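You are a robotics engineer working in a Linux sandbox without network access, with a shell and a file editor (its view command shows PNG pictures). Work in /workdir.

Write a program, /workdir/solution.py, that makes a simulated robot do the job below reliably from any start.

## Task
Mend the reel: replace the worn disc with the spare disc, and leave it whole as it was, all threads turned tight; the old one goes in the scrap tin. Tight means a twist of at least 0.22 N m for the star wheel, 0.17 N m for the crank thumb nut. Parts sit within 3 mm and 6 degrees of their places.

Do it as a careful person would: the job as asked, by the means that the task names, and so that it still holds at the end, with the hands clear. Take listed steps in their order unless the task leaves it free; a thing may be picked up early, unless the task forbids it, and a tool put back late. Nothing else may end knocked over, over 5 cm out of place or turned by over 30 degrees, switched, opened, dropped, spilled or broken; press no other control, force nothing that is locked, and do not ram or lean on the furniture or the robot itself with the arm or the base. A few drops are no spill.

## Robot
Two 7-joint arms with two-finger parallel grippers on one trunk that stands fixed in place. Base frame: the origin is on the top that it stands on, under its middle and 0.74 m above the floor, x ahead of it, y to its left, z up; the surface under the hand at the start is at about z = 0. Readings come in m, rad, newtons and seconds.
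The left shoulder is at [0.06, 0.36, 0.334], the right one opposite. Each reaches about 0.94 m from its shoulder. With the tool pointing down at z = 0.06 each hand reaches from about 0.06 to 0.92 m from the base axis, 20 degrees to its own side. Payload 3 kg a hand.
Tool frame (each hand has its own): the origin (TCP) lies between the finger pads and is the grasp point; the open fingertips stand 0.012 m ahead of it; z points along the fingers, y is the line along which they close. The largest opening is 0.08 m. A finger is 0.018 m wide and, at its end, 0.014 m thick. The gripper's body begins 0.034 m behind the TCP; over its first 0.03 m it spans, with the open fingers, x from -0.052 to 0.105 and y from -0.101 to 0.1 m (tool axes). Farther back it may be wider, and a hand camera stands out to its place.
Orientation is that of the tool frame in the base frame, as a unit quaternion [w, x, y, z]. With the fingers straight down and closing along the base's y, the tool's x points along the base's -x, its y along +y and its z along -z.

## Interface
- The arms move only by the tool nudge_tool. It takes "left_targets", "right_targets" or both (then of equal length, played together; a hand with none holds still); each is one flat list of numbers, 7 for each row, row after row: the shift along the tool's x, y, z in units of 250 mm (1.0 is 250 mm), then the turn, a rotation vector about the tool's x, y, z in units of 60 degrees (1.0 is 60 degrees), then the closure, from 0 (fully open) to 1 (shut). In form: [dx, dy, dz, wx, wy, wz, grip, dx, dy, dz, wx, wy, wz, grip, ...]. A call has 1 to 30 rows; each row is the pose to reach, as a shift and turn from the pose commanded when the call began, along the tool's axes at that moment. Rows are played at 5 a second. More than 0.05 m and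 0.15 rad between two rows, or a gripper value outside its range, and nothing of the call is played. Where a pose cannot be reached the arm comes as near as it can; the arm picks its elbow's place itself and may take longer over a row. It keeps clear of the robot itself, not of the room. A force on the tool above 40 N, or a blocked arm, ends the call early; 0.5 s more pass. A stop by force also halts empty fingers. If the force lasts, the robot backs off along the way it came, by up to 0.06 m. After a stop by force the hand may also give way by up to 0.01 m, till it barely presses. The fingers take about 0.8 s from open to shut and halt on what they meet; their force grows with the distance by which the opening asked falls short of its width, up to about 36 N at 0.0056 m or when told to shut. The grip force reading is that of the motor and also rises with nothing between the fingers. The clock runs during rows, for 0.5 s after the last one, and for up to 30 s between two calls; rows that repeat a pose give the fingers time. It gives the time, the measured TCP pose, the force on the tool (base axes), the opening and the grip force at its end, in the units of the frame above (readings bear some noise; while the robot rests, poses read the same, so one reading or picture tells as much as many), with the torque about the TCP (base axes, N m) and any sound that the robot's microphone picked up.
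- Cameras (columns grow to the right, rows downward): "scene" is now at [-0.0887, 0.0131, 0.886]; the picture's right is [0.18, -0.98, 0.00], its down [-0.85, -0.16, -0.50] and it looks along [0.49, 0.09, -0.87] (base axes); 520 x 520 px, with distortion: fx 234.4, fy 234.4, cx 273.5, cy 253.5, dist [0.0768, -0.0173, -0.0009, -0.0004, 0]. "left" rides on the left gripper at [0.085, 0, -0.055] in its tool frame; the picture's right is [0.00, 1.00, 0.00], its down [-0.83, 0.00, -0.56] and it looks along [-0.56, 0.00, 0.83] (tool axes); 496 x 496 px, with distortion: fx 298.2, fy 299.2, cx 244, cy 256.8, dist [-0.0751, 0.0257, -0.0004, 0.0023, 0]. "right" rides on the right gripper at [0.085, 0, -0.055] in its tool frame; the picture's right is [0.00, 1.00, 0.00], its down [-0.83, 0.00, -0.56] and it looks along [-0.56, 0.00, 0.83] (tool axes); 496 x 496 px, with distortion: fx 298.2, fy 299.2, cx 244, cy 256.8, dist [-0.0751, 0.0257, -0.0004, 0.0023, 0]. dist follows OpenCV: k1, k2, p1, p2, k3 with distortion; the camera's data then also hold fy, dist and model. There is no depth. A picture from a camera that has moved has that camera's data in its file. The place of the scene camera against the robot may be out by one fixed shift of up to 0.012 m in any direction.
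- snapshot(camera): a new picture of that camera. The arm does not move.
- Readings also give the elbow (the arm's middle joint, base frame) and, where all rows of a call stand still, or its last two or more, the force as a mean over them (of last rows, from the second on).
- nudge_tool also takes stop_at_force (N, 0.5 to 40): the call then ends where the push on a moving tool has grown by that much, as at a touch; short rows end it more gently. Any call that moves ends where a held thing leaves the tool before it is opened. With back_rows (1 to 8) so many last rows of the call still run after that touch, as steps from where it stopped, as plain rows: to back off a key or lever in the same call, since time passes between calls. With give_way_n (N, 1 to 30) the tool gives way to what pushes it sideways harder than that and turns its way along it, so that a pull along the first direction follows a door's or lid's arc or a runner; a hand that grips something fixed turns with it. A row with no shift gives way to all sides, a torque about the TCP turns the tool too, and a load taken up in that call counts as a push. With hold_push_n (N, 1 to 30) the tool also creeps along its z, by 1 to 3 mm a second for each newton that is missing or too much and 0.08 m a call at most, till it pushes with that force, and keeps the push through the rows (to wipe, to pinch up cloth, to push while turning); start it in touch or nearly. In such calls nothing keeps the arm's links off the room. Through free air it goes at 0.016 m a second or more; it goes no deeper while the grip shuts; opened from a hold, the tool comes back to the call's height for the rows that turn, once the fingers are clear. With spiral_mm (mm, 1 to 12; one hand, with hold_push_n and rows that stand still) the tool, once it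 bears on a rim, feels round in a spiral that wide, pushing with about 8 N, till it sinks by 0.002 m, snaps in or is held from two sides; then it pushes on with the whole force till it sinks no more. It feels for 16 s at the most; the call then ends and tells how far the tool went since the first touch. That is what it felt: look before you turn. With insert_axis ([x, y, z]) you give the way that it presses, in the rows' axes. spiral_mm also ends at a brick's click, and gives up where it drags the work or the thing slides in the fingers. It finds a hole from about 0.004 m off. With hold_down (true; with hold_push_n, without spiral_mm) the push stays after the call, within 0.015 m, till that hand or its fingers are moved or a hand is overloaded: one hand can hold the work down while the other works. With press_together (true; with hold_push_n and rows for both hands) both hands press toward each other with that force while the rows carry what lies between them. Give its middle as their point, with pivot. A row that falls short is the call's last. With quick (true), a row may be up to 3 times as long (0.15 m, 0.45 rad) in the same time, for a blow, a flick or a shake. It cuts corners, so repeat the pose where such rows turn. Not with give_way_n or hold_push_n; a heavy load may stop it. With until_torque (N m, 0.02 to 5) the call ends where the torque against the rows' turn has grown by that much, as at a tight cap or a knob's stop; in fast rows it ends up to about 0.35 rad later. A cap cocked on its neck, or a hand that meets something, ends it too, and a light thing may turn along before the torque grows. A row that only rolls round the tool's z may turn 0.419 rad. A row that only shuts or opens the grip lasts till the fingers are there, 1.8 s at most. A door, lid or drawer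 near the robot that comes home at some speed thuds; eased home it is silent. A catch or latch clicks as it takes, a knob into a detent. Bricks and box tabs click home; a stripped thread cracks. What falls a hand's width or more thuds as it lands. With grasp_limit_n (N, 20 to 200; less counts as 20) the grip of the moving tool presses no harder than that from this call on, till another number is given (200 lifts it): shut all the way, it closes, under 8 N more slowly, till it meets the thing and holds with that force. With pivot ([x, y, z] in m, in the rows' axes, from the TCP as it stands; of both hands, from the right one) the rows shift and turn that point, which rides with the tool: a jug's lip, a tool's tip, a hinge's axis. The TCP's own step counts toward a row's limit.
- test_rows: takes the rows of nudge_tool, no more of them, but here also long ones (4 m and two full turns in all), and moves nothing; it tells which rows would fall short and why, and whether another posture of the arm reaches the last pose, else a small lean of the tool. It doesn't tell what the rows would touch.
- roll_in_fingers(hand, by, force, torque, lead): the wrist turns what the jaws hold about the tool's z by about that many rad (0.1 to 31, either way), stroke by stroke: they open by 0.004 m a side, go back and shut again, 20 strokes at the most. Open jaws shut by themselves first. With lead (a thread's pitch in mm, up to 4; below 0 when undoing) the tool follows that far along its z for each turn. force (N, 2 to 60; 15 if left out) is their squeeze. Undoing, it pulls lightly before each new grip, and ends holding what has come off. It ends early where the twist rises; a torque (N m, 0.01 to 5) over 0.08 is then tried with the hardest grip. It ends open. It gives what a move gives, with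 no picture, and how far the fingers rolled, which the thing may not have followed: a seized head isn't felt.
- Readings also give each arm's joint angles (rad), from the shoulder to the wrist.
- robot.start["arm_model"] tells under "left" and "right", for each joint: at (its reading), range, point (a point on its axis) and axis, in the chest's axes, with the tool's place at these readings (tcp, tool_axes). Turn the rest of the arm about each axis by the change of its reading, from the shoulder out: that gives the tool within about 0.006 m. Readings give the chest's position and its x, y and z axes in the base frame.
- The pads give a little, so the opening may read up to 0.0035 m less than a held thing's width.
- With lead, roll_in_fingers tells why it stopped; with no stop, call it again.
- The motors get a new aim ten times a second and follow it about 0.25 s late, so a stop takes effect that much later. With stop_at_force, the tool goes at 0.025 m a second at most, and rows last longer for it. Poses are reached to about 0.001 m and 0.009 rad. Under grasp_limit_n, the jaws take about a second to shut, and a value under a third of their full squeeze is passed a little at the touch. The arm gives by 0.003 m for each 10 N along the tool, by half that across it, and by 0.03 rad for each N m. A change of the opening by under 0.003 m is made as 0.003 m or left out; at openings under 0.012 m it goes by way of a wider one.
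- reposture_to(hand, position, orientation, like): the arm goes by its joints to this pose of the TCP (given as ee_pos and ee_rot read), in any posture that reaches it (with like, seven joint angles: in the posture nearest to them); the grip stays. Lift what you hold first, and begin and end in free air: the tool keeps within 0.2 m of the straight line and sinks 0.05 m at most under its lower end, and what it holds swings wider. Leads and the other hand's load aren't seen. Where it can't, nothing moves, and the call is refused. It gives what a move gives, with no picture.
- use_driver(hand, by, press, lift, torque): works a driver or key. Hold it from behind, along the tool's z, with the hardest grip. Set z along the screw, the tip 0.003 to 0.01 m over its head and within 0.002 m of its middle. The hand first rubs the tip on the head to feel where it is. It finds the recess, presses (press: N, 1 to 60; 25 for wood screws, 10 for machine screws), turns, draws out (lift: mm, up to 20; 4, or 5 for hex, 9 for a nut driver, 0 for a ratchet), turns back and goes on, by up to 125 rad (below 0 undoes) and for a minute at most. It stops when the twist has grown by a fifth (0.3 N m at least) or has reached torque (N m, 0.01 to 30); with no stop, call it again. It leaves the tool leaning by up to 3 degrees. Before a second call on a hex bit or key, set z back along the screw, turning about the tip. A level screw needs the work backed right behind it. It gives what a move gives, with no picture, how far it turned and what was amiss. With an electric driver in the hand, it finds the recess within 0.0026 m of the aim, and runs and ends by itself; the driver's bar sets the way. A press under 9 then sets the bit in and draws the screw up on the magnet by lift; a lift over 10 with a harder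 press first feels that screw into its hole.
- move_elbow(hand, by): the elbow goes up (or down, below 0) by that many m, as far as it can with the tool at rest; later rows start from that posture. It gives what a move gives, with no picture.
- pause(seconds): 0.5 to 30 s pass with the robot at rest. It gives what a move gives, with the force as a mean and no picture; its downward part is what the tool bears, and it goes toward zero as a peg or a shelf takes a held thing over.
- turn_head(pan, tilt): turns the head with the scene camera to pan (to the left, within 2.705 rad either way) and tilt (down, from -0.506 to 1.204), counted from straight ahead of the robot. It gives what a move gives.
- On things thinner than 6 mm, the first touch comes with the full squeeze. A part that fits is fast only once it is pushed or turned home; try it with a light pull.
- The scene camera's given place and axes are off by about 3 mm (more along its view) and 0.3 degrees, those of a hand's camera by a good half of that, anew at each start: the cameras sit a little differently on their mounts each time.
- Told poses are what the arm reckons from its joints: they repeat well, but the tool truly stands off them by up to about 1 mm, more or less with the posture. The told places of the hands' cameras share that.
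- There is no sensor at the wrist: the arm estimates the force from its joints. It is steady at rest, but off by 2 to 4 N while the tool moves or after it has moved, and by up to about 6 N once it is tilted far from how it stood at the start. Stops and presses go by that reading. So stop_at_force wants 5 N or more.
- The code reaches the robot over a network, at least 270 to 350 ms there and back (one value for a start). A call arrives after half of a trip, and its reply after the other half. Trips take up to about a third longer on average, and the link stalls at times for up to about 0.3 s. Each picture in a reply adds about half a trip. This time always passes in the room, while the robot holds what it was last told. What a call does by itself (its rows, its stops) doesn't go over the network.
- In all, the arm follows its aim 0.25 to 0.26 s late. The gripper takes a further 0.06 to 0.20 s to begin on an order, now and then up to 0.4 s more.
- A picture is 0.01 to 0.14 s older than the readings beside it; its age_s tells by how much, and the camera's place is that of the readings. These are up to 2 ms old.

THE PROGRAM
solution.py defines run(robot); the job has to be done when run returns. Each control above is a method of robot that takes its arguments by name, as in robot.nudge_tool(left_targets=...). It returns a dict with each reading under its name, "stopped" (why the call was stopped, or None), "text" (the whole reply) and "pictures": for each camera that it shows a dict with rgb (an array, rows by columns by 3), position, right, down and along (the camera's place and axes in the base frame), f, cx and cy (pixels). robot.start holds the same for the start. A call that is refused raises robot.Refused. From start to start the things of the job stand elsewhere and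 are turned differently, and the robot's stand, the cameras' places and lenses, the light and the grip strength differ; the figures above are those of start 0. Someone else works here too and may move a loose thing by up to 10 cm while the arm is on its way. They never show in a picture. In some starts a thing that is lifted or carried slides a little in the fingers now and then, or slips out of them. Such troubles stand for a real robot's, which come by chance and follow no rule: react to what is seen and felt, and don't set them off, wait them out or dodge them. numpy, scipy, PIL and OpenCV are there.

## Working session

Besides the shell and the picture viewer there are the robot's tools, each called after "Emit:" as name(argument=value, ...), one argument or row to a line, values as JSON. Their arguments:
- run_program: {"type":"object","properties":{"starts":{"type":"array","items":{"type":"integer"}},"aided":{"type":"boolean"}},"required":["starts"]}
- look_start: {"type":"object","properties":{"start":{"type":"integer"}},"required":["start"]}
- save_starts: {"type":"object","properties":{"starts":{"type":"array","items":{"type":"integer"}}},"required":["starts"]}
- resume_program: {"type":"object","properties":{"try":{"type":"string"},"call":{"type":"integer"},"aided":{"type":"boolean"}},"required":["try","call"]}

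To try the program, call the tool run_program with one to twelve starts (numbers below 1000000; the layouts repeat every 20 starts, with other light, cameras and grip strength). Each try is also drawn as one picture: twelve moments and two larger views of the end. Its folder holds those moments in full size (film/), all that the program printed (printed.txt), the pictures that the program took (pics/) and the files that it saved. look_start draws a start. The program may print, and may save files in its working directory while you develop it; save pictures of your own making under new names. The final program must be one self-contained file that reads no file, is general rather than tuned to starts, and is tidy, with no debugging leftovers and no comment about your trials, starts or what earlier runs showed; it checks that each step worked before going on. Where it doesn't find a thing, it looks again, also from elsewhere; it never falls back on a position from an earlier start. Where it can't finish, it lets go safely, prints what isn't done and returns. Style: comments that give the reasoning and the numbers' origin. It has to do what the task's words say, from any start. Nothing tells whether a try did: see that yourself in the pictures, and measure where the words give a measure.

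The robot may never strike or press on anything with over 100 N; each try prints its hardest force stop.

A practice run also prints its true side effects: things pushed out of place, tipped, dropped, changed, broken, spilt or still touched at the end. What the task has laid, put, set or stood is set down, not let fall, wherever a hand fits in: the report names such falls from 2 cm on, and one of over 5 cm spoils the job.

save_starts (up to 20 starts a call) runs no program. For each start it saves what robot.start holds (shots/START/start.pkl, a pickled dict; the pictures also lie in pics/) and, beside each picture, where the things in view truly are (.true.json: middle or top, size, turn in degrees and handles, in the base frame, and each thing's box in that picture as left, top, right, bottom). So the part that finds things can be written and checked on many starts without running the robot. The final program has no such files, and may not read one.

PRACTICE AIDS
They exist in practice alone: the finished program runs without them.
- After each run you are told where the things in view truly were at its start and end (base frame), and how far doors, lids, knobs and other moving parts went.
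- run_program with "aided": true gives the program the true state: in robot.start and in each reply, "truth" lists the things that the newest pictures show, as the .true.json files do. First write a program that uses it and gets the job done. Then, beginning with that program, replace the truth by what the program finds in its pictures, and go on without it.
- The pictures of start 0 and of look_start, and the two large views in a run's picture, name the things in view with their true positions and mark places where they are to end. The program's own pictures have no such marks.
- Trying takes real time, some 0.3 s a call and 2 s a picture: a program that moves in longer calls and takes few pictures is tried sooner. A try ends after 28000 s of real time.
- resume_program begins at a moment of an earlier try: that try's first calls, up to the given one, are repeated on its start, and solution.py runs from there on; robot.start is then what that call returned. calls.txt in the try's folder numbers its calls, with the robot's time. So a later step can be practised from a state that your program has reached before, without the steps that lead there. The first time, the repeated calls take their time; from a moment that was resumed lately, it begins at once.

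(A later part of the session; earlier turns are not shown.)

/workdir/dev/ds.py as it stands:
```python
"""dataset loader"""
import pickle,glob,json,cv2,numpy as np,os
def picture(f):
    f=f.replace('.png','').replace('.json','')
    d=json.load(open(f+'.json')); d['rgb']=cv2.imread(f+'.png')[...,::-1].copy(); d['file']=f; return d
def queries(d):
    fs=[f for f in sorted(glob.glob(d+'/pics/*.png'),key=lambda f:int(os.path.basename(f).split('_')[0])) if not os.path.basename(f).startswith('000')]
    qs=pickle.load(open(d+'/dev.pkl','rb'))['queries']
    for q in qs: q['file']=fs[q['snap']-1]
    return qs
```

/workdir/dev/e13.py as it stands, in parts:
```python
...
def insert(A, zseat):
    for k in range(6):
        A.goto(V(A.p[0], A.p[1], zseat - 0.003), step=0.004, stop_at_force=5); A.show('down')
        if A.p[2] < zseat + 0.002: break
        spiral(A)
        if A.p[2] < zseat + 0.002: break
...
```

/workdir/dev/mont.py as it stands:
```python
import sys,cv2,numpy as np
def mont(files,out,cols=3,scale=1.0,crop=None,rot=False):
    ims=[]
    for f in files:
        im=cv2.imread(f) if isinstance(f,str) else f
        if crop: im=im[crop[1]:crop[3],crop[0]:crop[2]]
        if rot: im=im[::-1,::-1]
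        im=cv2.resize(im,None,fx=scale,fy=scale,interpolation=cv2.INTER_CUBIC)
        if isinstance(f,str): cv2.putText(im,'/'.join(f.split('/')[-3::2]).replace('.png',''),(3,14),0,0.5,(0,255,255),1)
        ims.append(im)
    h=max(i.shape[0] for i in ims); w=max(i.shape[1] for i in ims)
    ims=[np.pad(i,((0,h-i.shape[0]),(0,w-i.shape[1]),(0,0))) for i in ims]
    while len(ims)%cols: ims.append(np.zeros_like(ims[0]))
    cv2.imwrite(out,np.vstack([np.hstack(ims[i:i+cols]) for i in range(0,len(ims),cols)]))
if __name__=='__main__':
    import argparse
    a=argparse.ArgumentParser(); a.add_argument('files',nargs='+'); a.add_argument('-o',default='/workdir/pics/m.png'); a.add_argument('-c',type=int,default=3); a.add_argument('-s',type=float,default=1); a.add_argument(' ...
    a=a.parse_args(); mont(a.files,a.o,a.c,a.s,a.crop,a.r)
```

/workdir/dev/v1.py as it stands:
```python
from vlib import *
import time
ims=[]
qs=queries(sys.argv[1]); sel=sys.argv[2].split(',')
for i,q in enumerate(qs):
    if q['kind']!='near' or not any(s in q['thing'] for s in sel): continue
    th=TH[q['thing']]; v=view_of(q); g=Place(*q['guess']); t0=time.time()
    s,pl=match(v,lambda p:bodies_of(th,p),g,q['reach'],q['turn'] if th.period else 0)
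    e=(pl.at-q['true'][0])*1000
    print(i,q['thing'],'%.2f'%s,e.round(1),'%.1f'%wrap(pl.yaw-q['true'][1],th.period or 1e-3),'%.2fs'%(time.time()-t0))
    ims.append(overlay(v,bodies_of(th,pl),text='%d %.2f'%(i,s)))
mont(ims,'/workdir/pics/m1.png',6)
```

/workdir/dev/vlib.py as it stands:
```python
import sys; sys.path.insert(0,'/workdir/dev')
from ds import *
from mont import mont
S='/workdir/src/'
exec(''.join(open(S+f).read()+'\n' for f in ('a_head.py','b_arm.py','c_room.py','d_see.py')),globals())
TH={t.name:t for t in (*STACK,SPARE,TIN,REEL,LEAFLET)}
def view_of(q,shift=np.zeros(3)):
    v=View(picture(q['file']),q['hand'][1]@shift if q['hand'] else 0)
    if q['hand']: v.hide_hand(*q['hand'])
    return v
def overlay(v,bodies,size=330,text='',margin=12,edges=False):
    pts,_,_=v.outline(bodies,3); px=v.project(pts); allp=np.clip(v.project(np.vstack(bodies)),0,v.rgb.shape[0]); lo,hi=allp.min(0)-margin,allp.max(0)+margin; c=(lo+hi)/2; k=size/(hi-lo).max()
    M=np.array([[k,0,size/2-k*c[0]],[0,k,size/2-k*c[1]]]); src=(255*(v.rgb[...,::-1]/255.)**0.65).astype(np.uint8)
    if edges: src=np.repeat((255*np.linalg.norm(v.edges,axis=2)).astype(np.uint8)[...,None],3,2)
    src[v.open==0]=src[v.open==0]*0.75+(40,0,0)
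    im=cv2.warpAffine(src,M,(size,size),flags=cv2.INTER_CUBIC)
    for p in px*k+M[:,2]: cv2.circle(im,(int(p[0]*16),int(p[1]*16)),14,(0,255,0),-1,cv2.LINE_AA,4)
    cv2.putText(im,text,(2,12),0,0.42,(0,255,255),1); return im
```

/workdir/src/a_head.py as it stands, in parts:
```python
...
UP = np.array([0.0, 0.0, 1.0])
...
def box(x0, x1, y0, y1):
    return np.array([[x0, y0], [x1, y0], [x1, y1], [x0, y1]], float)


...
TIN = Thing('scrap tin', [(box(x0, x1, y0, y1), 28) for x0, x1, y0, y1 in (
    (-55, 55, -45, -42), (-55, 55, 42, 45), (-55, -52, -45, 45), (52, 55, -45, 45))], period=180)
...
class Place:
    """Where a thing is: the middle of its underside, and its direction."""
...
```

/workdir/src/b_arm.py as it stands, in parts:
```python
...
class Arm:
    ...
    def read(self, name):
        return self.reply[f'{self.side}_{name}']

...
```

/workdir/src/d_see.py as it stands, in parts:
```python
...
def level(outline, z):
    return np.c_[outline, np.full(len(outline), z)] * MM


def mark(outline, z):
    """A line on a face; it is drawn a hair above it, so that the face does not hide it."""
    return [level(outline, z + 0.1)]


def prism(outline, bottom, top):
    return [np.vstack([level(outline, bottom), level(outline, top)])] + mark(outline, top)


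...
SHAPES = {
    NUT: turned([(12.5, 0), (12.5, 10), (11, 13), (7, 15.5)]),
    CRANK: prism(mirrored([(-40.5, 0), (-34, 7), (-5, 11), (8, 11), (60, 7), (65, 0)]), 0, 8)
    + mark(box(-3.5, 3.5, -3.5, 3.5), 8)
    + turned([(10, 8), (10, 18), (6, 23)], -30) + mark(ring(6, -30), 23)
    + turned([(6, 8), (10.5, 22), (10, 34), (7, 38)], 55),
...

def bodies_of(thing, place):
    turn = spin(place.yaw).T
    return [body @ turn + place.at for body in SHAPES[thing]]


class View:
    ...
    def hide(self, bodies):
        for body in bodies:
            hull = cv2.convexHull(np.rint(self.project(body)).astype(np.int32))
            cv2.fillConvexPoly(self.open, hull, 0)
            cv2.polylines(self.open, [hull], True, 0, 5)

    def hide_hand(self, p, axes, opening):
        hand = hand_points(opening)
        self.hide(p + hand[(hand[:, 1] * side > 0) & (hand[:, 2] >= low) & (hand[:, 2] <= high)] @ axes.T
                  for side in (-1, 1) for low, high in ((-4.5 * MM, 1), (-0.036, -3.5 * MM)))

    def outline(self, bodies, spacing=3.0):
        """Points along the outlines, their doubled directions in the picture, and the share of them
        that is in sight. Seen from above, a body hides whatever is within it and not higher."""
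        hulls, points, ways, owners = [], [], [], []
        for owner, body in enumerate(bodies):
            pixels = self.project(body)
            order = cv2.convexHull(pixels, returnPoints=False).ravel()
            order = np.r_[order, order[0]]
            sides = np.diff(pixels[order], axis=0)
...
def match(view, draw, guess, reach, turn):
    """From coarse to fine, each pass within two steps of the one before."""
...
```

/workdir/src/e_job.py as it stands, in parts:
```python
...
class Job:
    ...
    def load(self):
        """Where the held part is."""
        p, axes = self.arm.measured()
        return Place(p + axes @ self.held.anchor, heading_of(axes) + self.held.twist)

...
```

View /workdir/pics/m1.png

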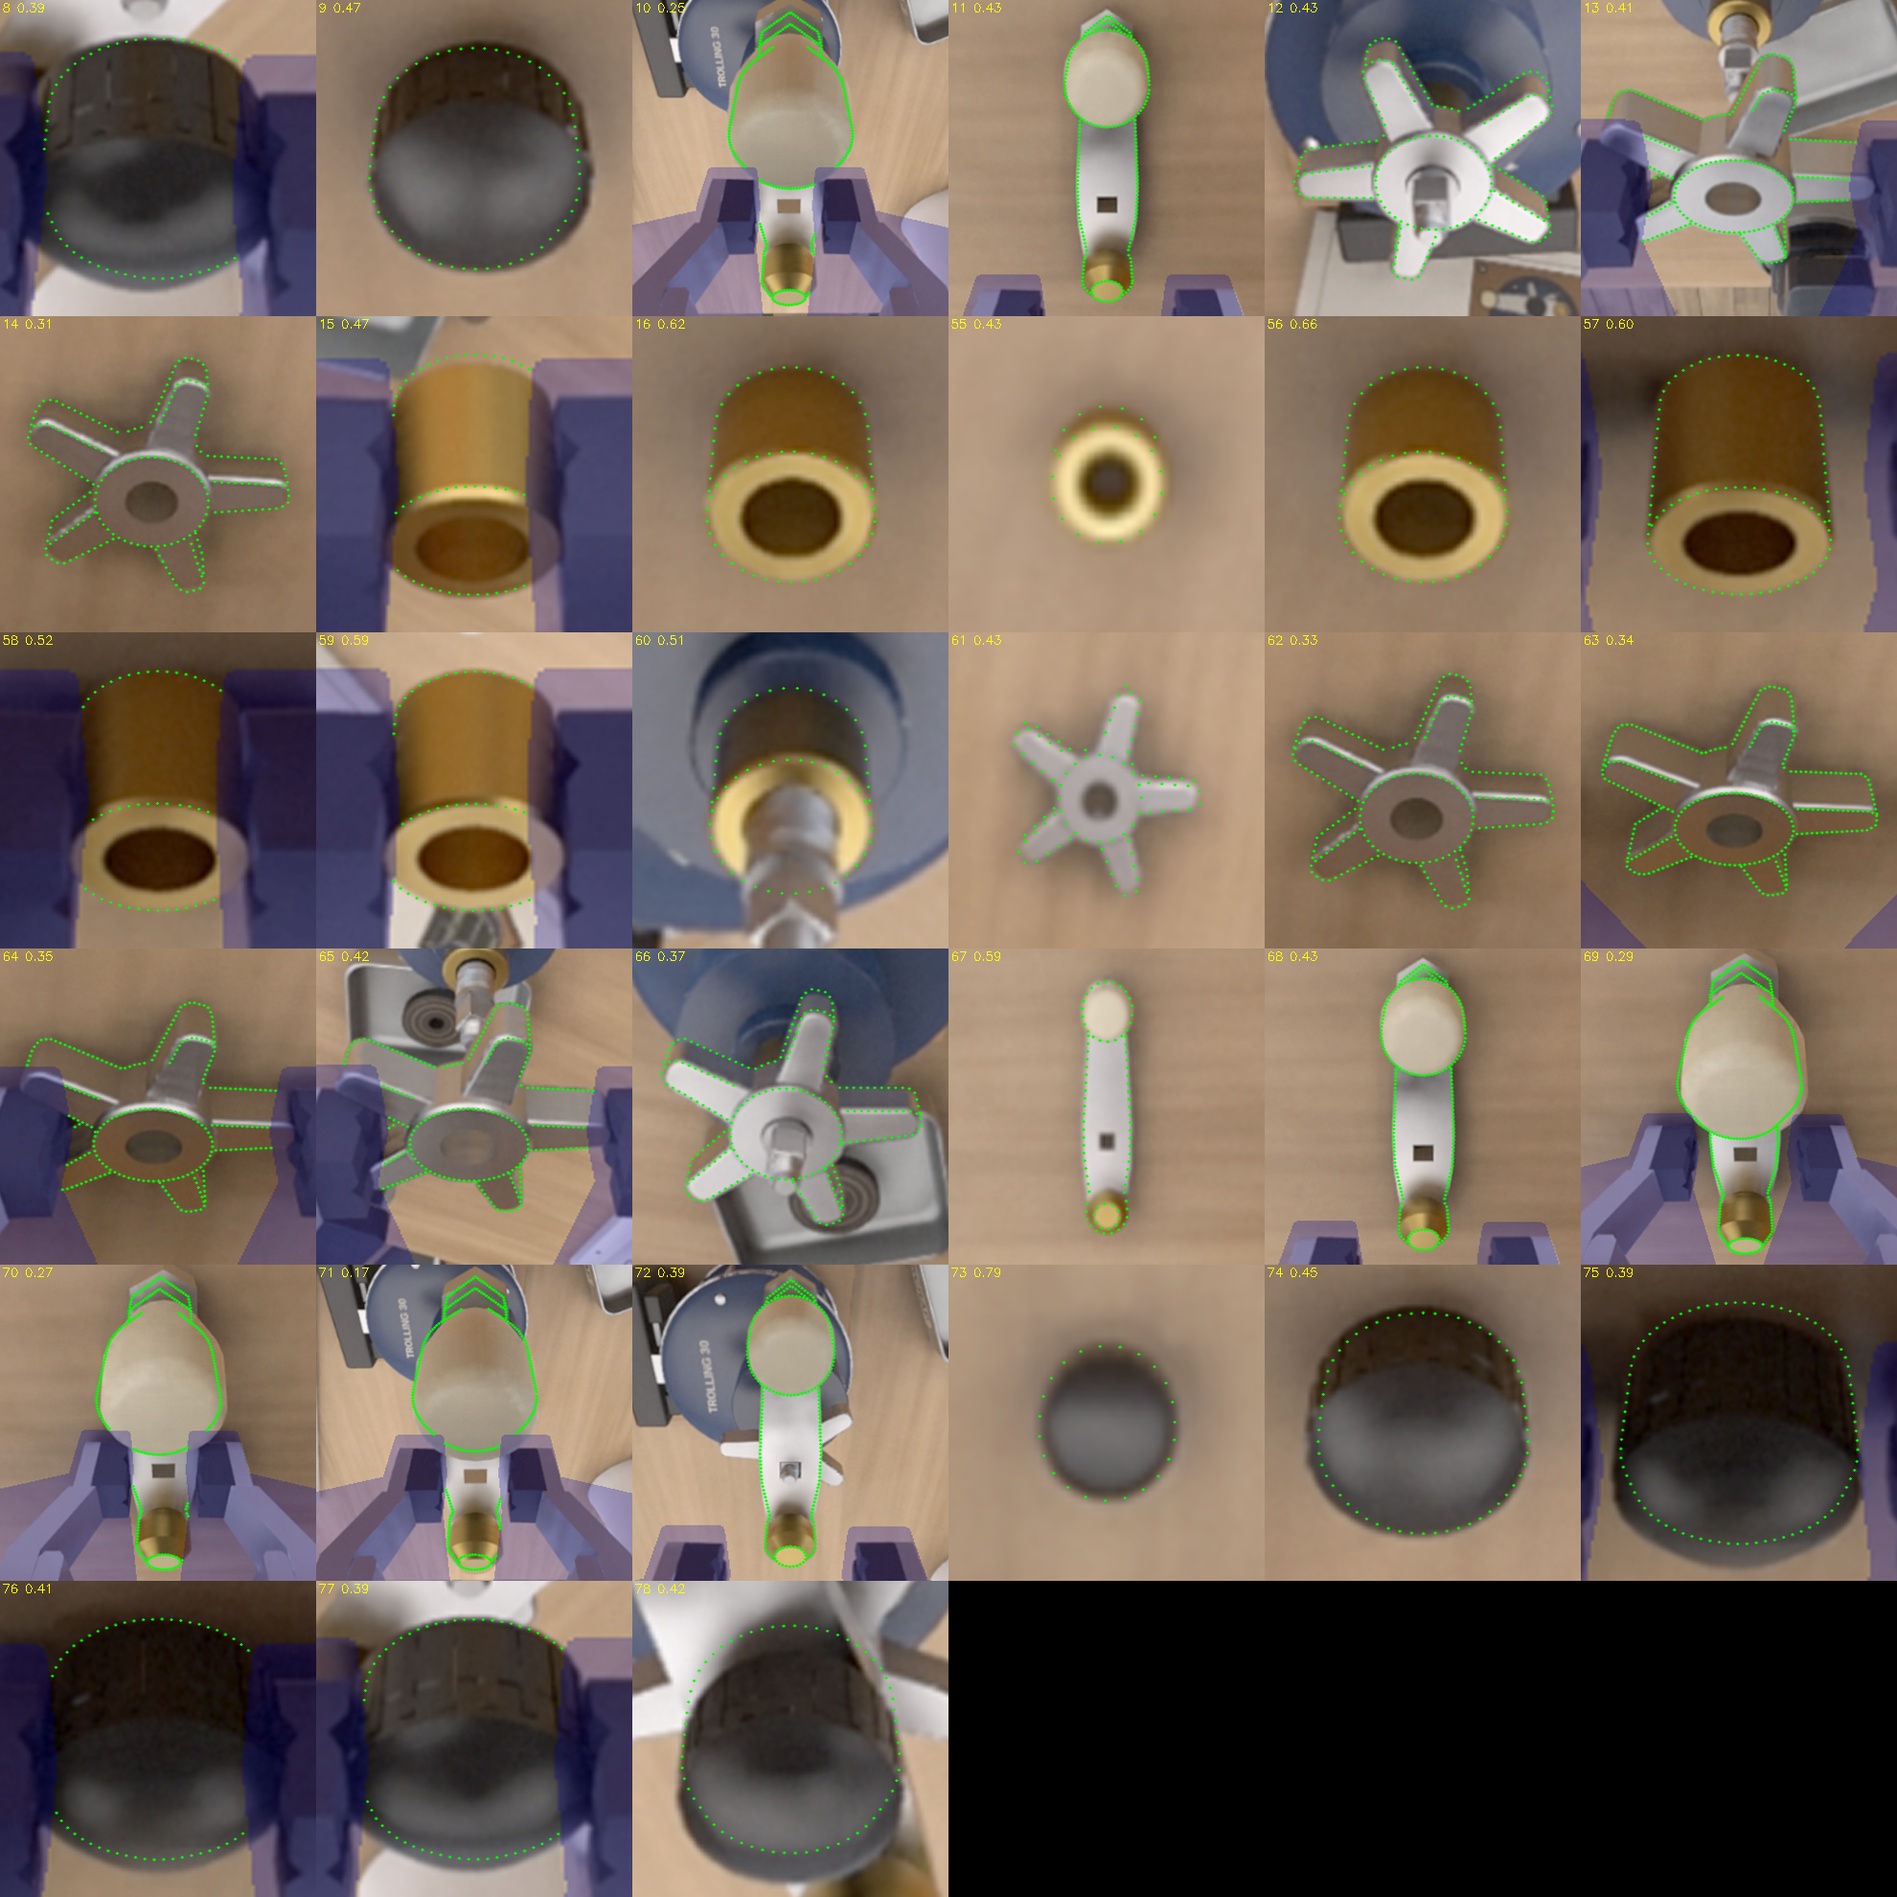

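```bash
cd /workdir && python3 - <<'EOF'
s=open('src/d_see.py').read()
s=s.replace('''    return [level(outline, z + 0.1)]
''','''    return [level(outline, z + 0.2)]
''').replace("level(outline, top)])] + mark(outline, top)","level(outline, top)]), level(outline, top + 0.1)]")
open('src/d_see.py','w').write(s)
EOF
python3 dev/v1.py data/029_start18 cover,plate,disc,tin | head -60
```

```text
17 cover 0.49 [0.1 1.3 0.2] 0.0 0.02s
18 cover 0.54 [ 1.7 -0.7  0. ] 0.0 0.02s
19 pressure plate 0.60 [ 0.2  1.4 -0.3] 0.0 0.02s
20 pressure plate 0.59 [0.  1.4 0. ] -0.0 0.01s
21 worn disc 0.58 [-0.8  1.4  0.3] 0.0 0.01s
22 worn disc 0.66 [ 1.6 -0.7  0. ] 0.0 0.01s
23 worn disc 0.65 [-0.7  0.4  0. ] 0.0 0.01s
24 worn disc 0.65 [0.6 1.  0. ] 0.0 0.01s
25 worn disc 0.53 [0.9 0.9 0. ] 0.0 0.01s
26 worn disc 0.58 [0.9 1.1 0. ] -0.0 0.01s
27 worn disc 0.66 [0.9 1.1 0. ] -0.0 0.01s
28 worn disc 0.70 [1.  0.4 0. ] -0.0 0.01s
29 worn disc 0.66 [1.5 0.6 0. ] -0.0 0.01s
30 worn disc 0.54 [1.5 0.2 0. ] -0.0 0.01s
31 worn disc 0.56 [1.1 0.3 0. ] -0.0 0.01s
32 scrap tin 0.49 [ 3.3 -6.7  0. ] 1.2 0.03s
33 scrap tin 0.53 [4.3 1.2 0. ] 0.3 0.09s
34 scrap tin 0.64 [2.4 0.8 0. ] 0.7 0.06s
35 scrap tin 0.64 [2.2 0.7 0. ] 0.5 0.15s
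36 worn disc 0.72 [-0.1  1.4  0. ] -0.0 0.03s
37 spare disc 0.74 [2.  0.4 0. ] 0.0 0.01s
38 spare disc 0.78 [ 1.8 -0.2  0. ] 0.0 0.01s
39 spare disc 0.73 [ 1.7 -0.4  0. ] 0.0 0.01s
40 spare disc 0.72 [ 1.8 -0.3  0. ] 0.0 0.01s
41 spare disc 0.54 [-0.3  1.5  0.1] -0.0 0.01s
42 spare disc 0.44 [-0.4  1.9  0. ] -0.0 0.01s
43 pressure plate 0.58 [0.  0.9 0. ] -0.0 0.01s
44 pressure plate 0.56 [-0.2  1.6  0. ] -0.0 0.01s
45 pressure plate 0.62 [-0.3  1.5  0. ] -0.0 0.02s
46 pressure plate 0.65 [-0.5  1.3  0. ] -0.0 0.02s
47 pressure plate 0.63 [-0.8  1.2 -0.5] -0.0 0.01s
48 pressure plate 0.52 [0.1 1.6 0. ] -0.0 0.01s
49 cover 0.69 [0. 0. 0.] 0.0 0.01s
50 cover 0.64 [-0.4  1.2  0. ] 0.0 0.01s
51 cover 0.50 [-0.9  1.1  0. ] 0.0 0.01s
52 cover 0.55 [-1.   1.1  0. ] 0.0 0.01s
53 cover 0.50 [0.  1.5 0.4] 0.0 0.02s
54 cover 0.44 [-0.2  1.1  0. ] -0.0 0.01s
```

View /workdir/pics/m1.png

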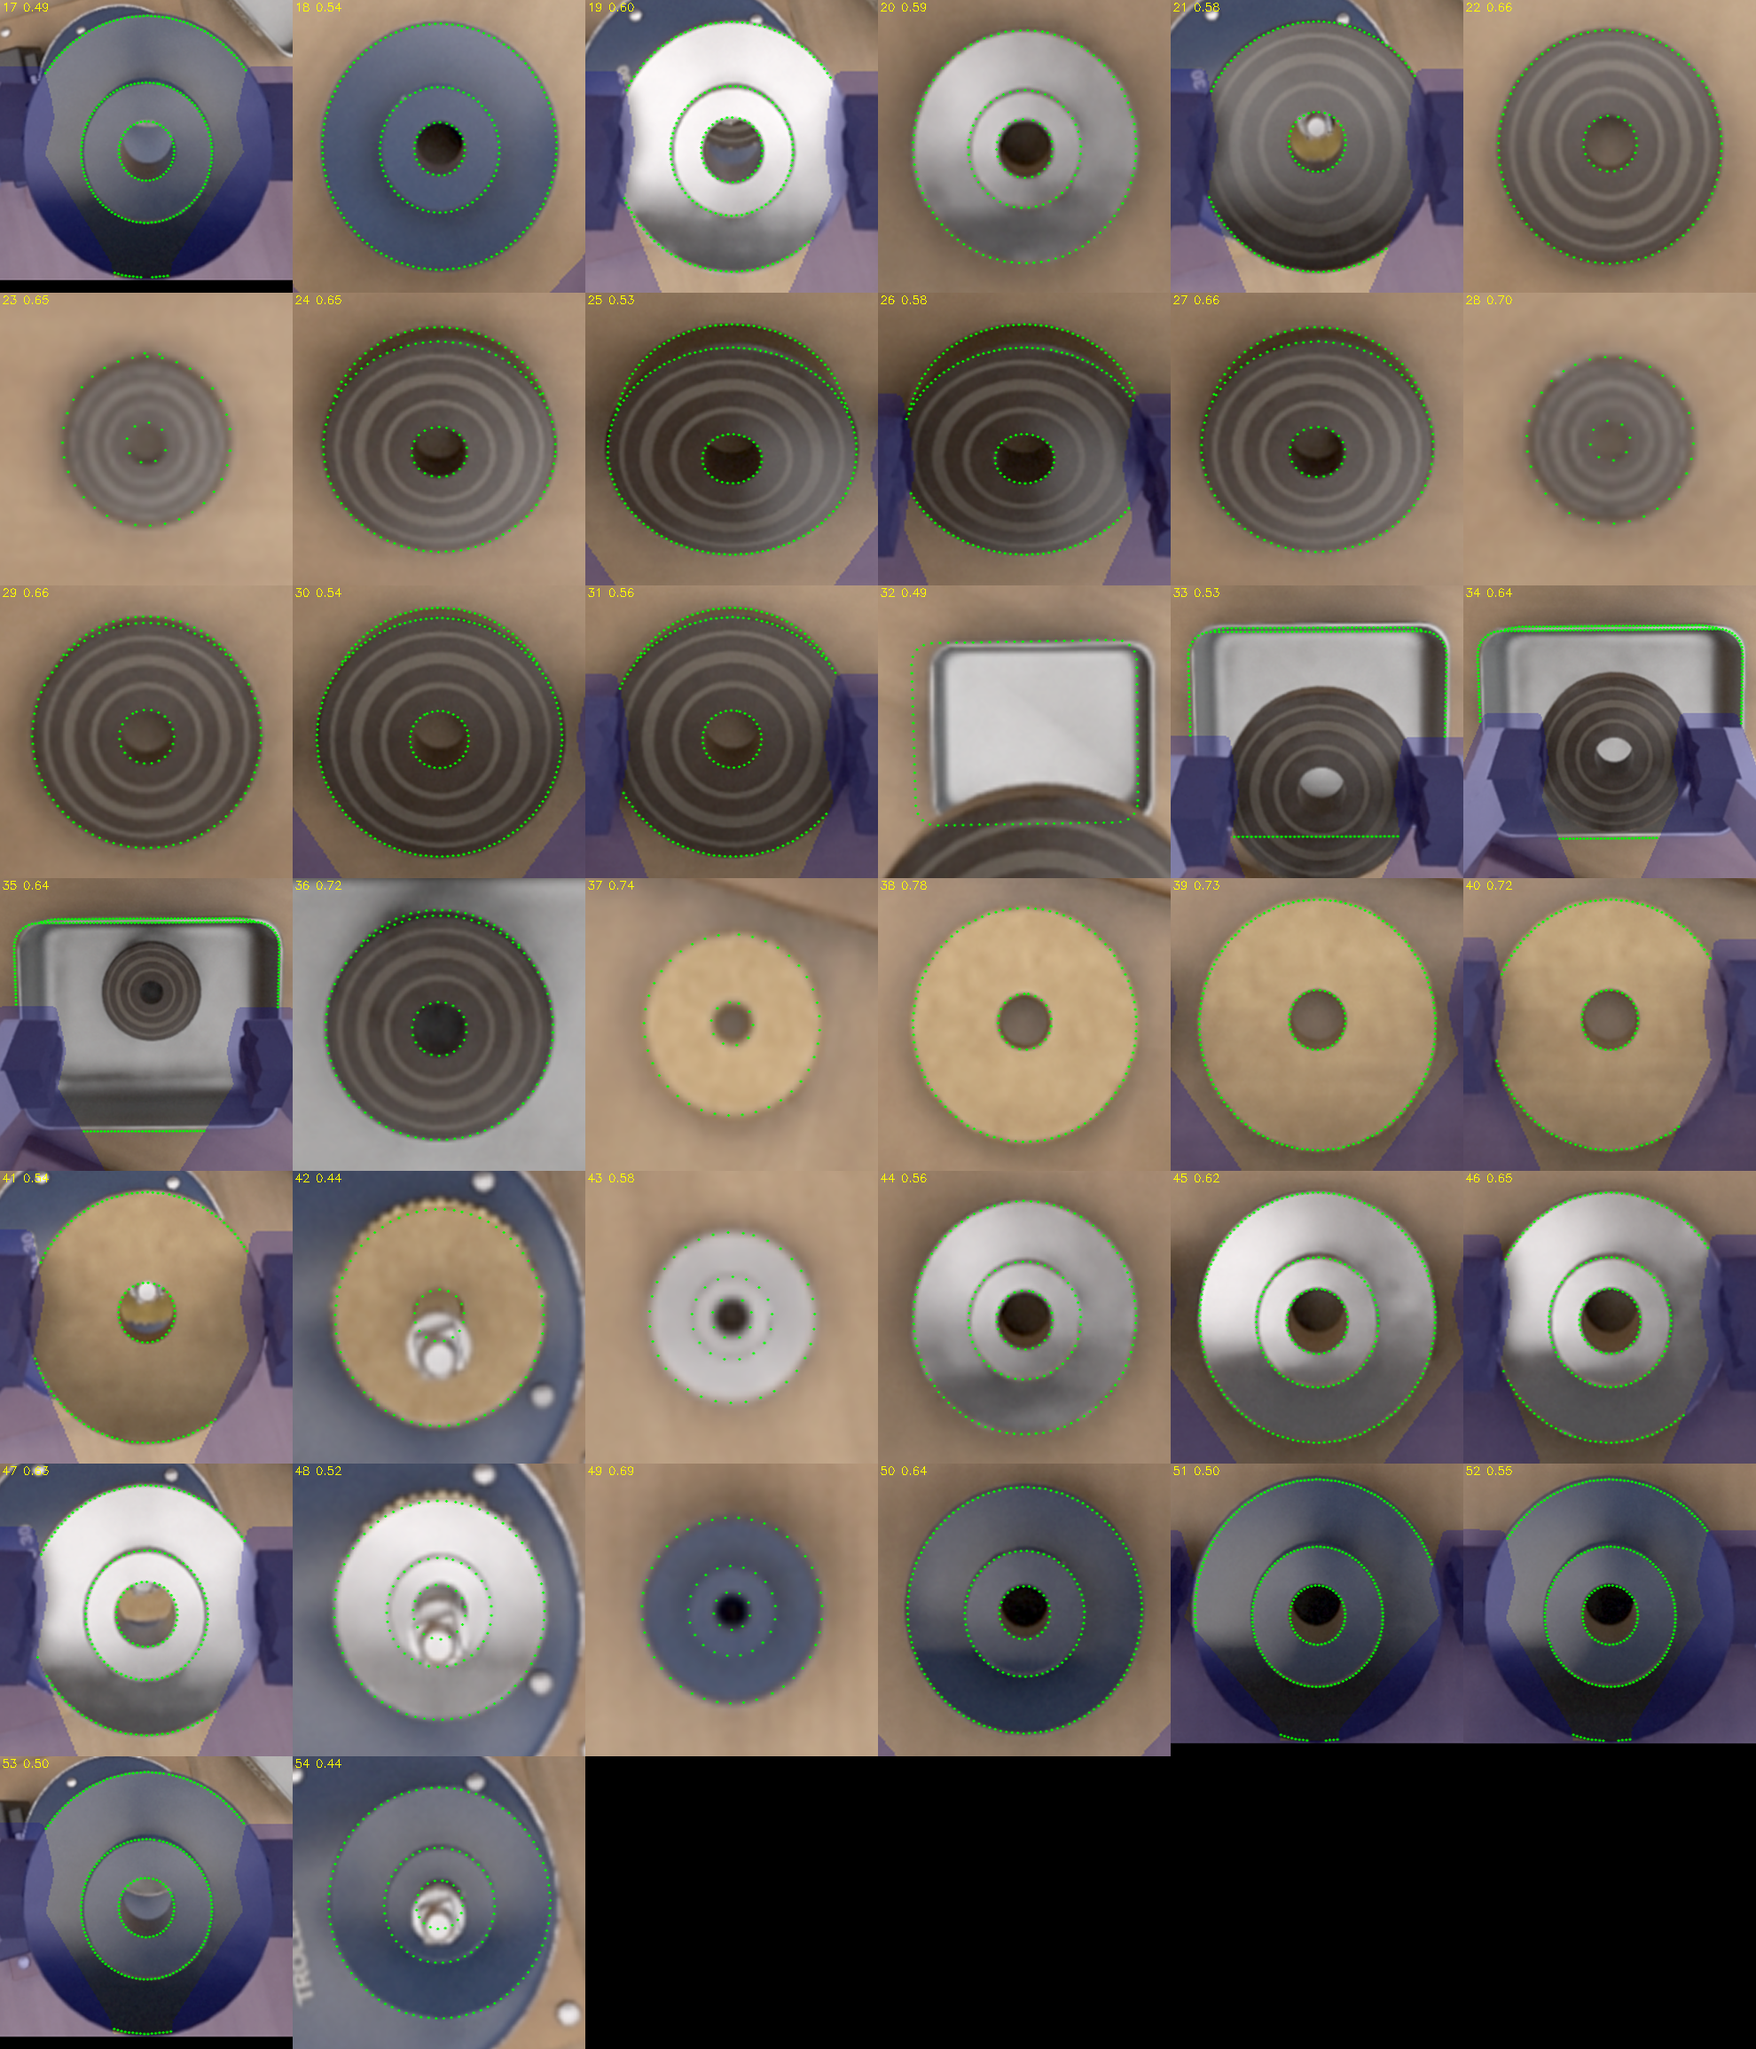

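```bash
cd /workdir && cat > dev/v2.py <<'EOF'
# camera error per run from the round parts
from vlib import *
out={}
for d in sorted(glob.glob('/workdir/data/029*')):
    A=[];b=[]
    for q in queries(d):
        if q['kind']!='near' or not any(s in q['thing'] for s in ('cover','plate','disc','sleeve')) or not q['true']: continue
        th=TH[q['thing']]; v=view_of(q); g=Place(*q['true'])
        s,pl=match(v,lambda p:bodies_of(th,p),g,0.005,0)
        top=g.at+UP*max(b_[:,2].max() for b_ in SHAPES[th])*0.9
        ray=top-v.eye; M=np.c_[np.eye(2),-ray[:2]/ray[2]]; R=q['hand'][1]
        K=np.array([np.cross(e,ray) for e in R.T]).T
        A.append(np.c_[M@R,M@K]); b.append((g.at-pl.at)[:2])
    A=np.vstack(A); b=np.concatenate(b)
    x3=np.linalg.lstsq(A[:,:3],b,rcond=None)[0]; x6=np.linalg.lstsq(A,b,rcond=None)[0]
    print(d[-12:],len(b),'raw %.2f'%(b.std()*1e3),'shift',(x3*1e3).round(2),'res %.2f max %.2f'%((b-A[:,:3]@x3).std()*1e3,np.abs(b-A[:,:3]@x3).max()*1e3),'| 6dof',(x6[:3]*1e3).round(2),np.degrees(x6[3:]).round(2),'res %.2f'%((b-A@x6).std()*1e3))
    out[d]=x3
pickle.dump(out,open('/workdir/dev/shifts.pkl','wb'))
EOF
python3 dev/v2.py
python3 - <<'EOF'
import sys; sys.path.insert(0,'/workdir/dev')
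from vlib import *
sh=pickle.load(open('/workdir/dev/shifts.pkl','rb')); ims=[]
for d in sh:
    for q in queries(d):
        if q['thing'] in('scrap tin',) and q['true']:
            v=view_of(q,sh[d]); ims.append(overlay(v,bodies_of(TIN,Place(*q['true'])),400))
mont(ims,'/workdir/pics/m1.png',5)
EOF
```

```text
/029_start18 84 raw 0.95 shift [-1.58 -0.84  2.41] res 0.40 max 1.78 | 6dof [-1.38 -0.85  2.34] [-0.2  -0.03  0.19] res 0.37
/029_start29 94 raw 0.97 shift [-0.73 -1.21  0.22] res 0.61 max 2.68 | 6dof [ 0.58 -1.74 -0.25] [-0.09 -0.17 -0.15] res 0.53
/029_start34 74 raw 1.48 shift [ 0.61 -1.07 -1.97] res 0.73 max 3.41 | 6dof [-0.59 -1.51 -1.55] [-0.03  0.16 -0.18] res 0.72
a/029_start7 66 raw 1.88 shift [-1.92 -1.4   4.01] res 0.64 max 1.60 | 6dof [-3.1  -1.75  4.41] [-0.16  0.16 -0.02] res 0.59
```

View /workdir/pics/m1.png

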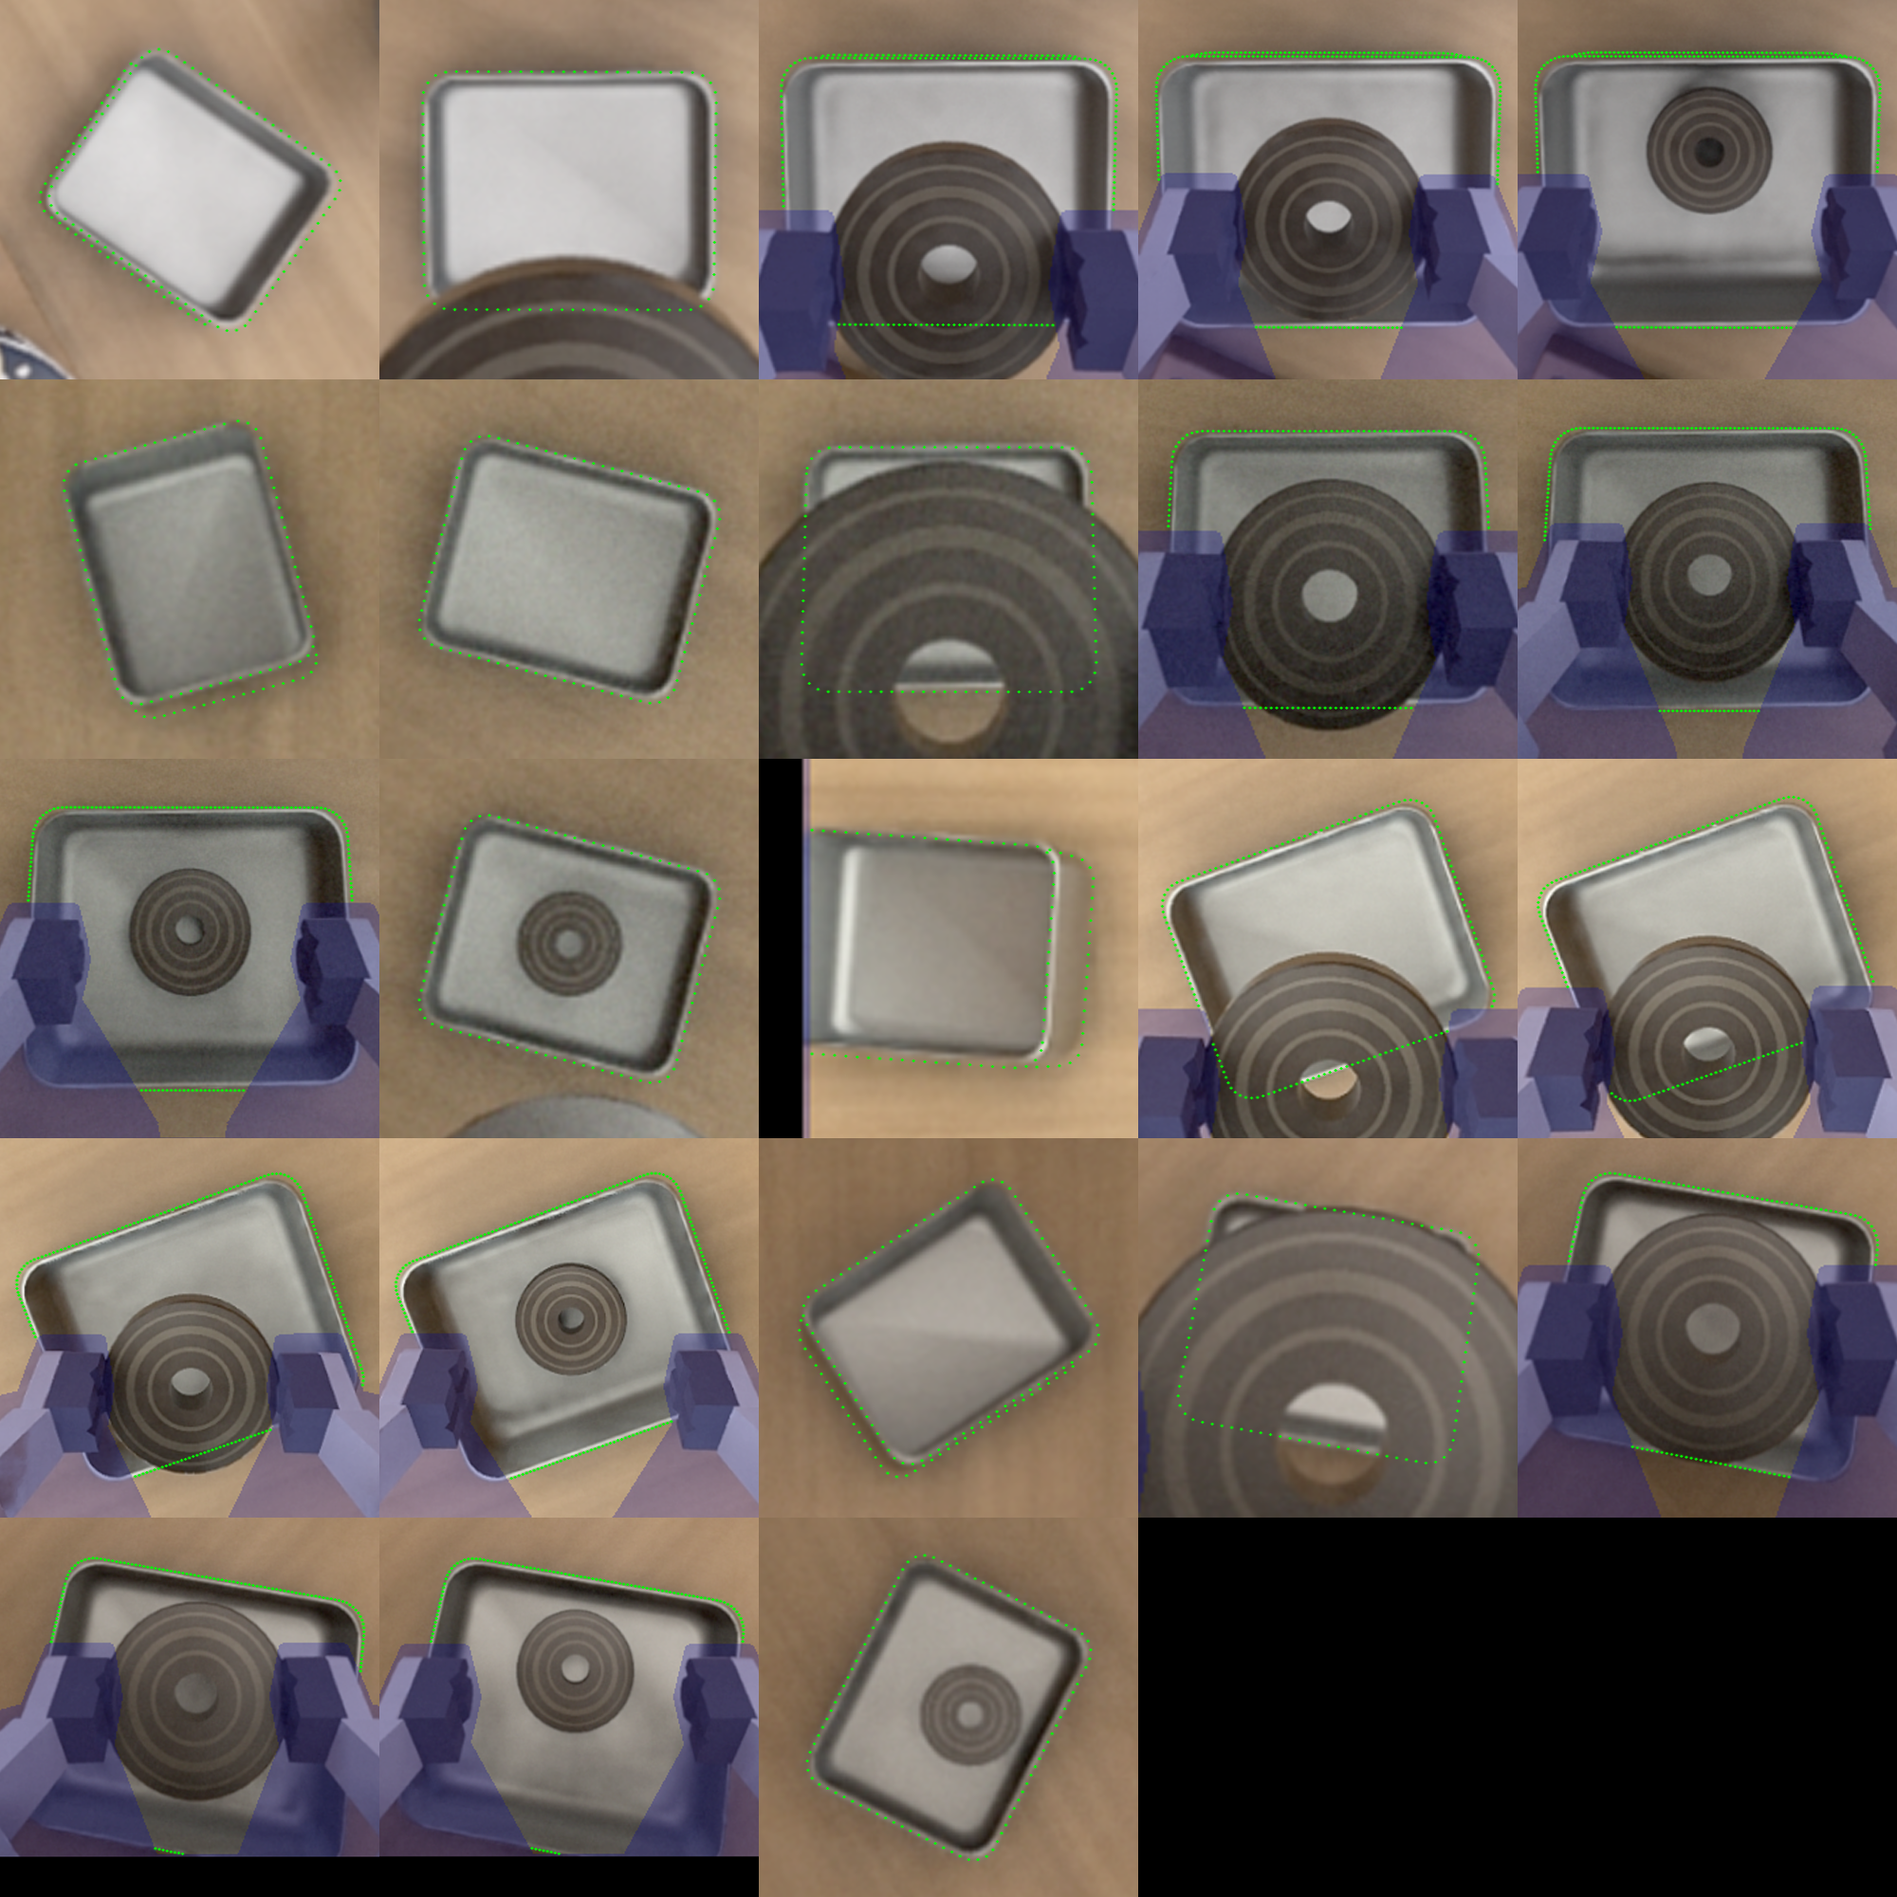

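```bash
cd /workdir && python3 - <<'EOF'
s=open('src/d_see.py').read()
a=s.index("    def hide_hand"); b=s.index("    def outline")
s=s[:a]+'''    def hide_hand(self, p, axes, opening):
        self.hide(p + (piece + [0, opening / 2, 0]) * [1, side, 1] @ axes.T for piece in FINGER for side in (-1, 1))

'''+s[b:]
s=s.replace('''

def bodies_of(''','''# A finger in tool axes, counted from its pad's face: the pad, and the shank that leans outward.
FINGER = [prism(box(-9, 9, 0, 14), -6, 12)[0],
          np.vstack([level(box(-9, 9, 5, 15), -6), level(box(-10, 10, 16, 29), -34)])]


def bodies_of(''')
open('src/d_see.py','w').write(s)
EOF
python3 - <<'EOF'
import sys; sys.path.insert(0,'/workdir/dev')
from vlib import *
sh=pickle.load(open('/workdir/dev/shifts.pkl','rb')); ims=[]
for d in sh:
    qs=queries(d)
    for q in (qs[1],[q for q in qs if q['thing']=='sleeve'][0],[q for q in qs if q['thing']=='pressure plate'][0]):
        v=view_of(q,sh[d]); im=v.rgb[...,::-1].copy(); c,_=cv2.findContours(1-v.open,cv2.RETR_LIST,cv2.CHAIN_APPROX_NONE); im=cv2.resize(im,None,fx=1.3,fy=1.3); cv2.drawContours(im,[(k*1.3).astype(np.int32) for k in c],-1,(0,255,0),1); ims.append(im[380:])
mont(ims,'/workdir/pics/m1.png',3)
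EOF
```

```text
(no output)
```

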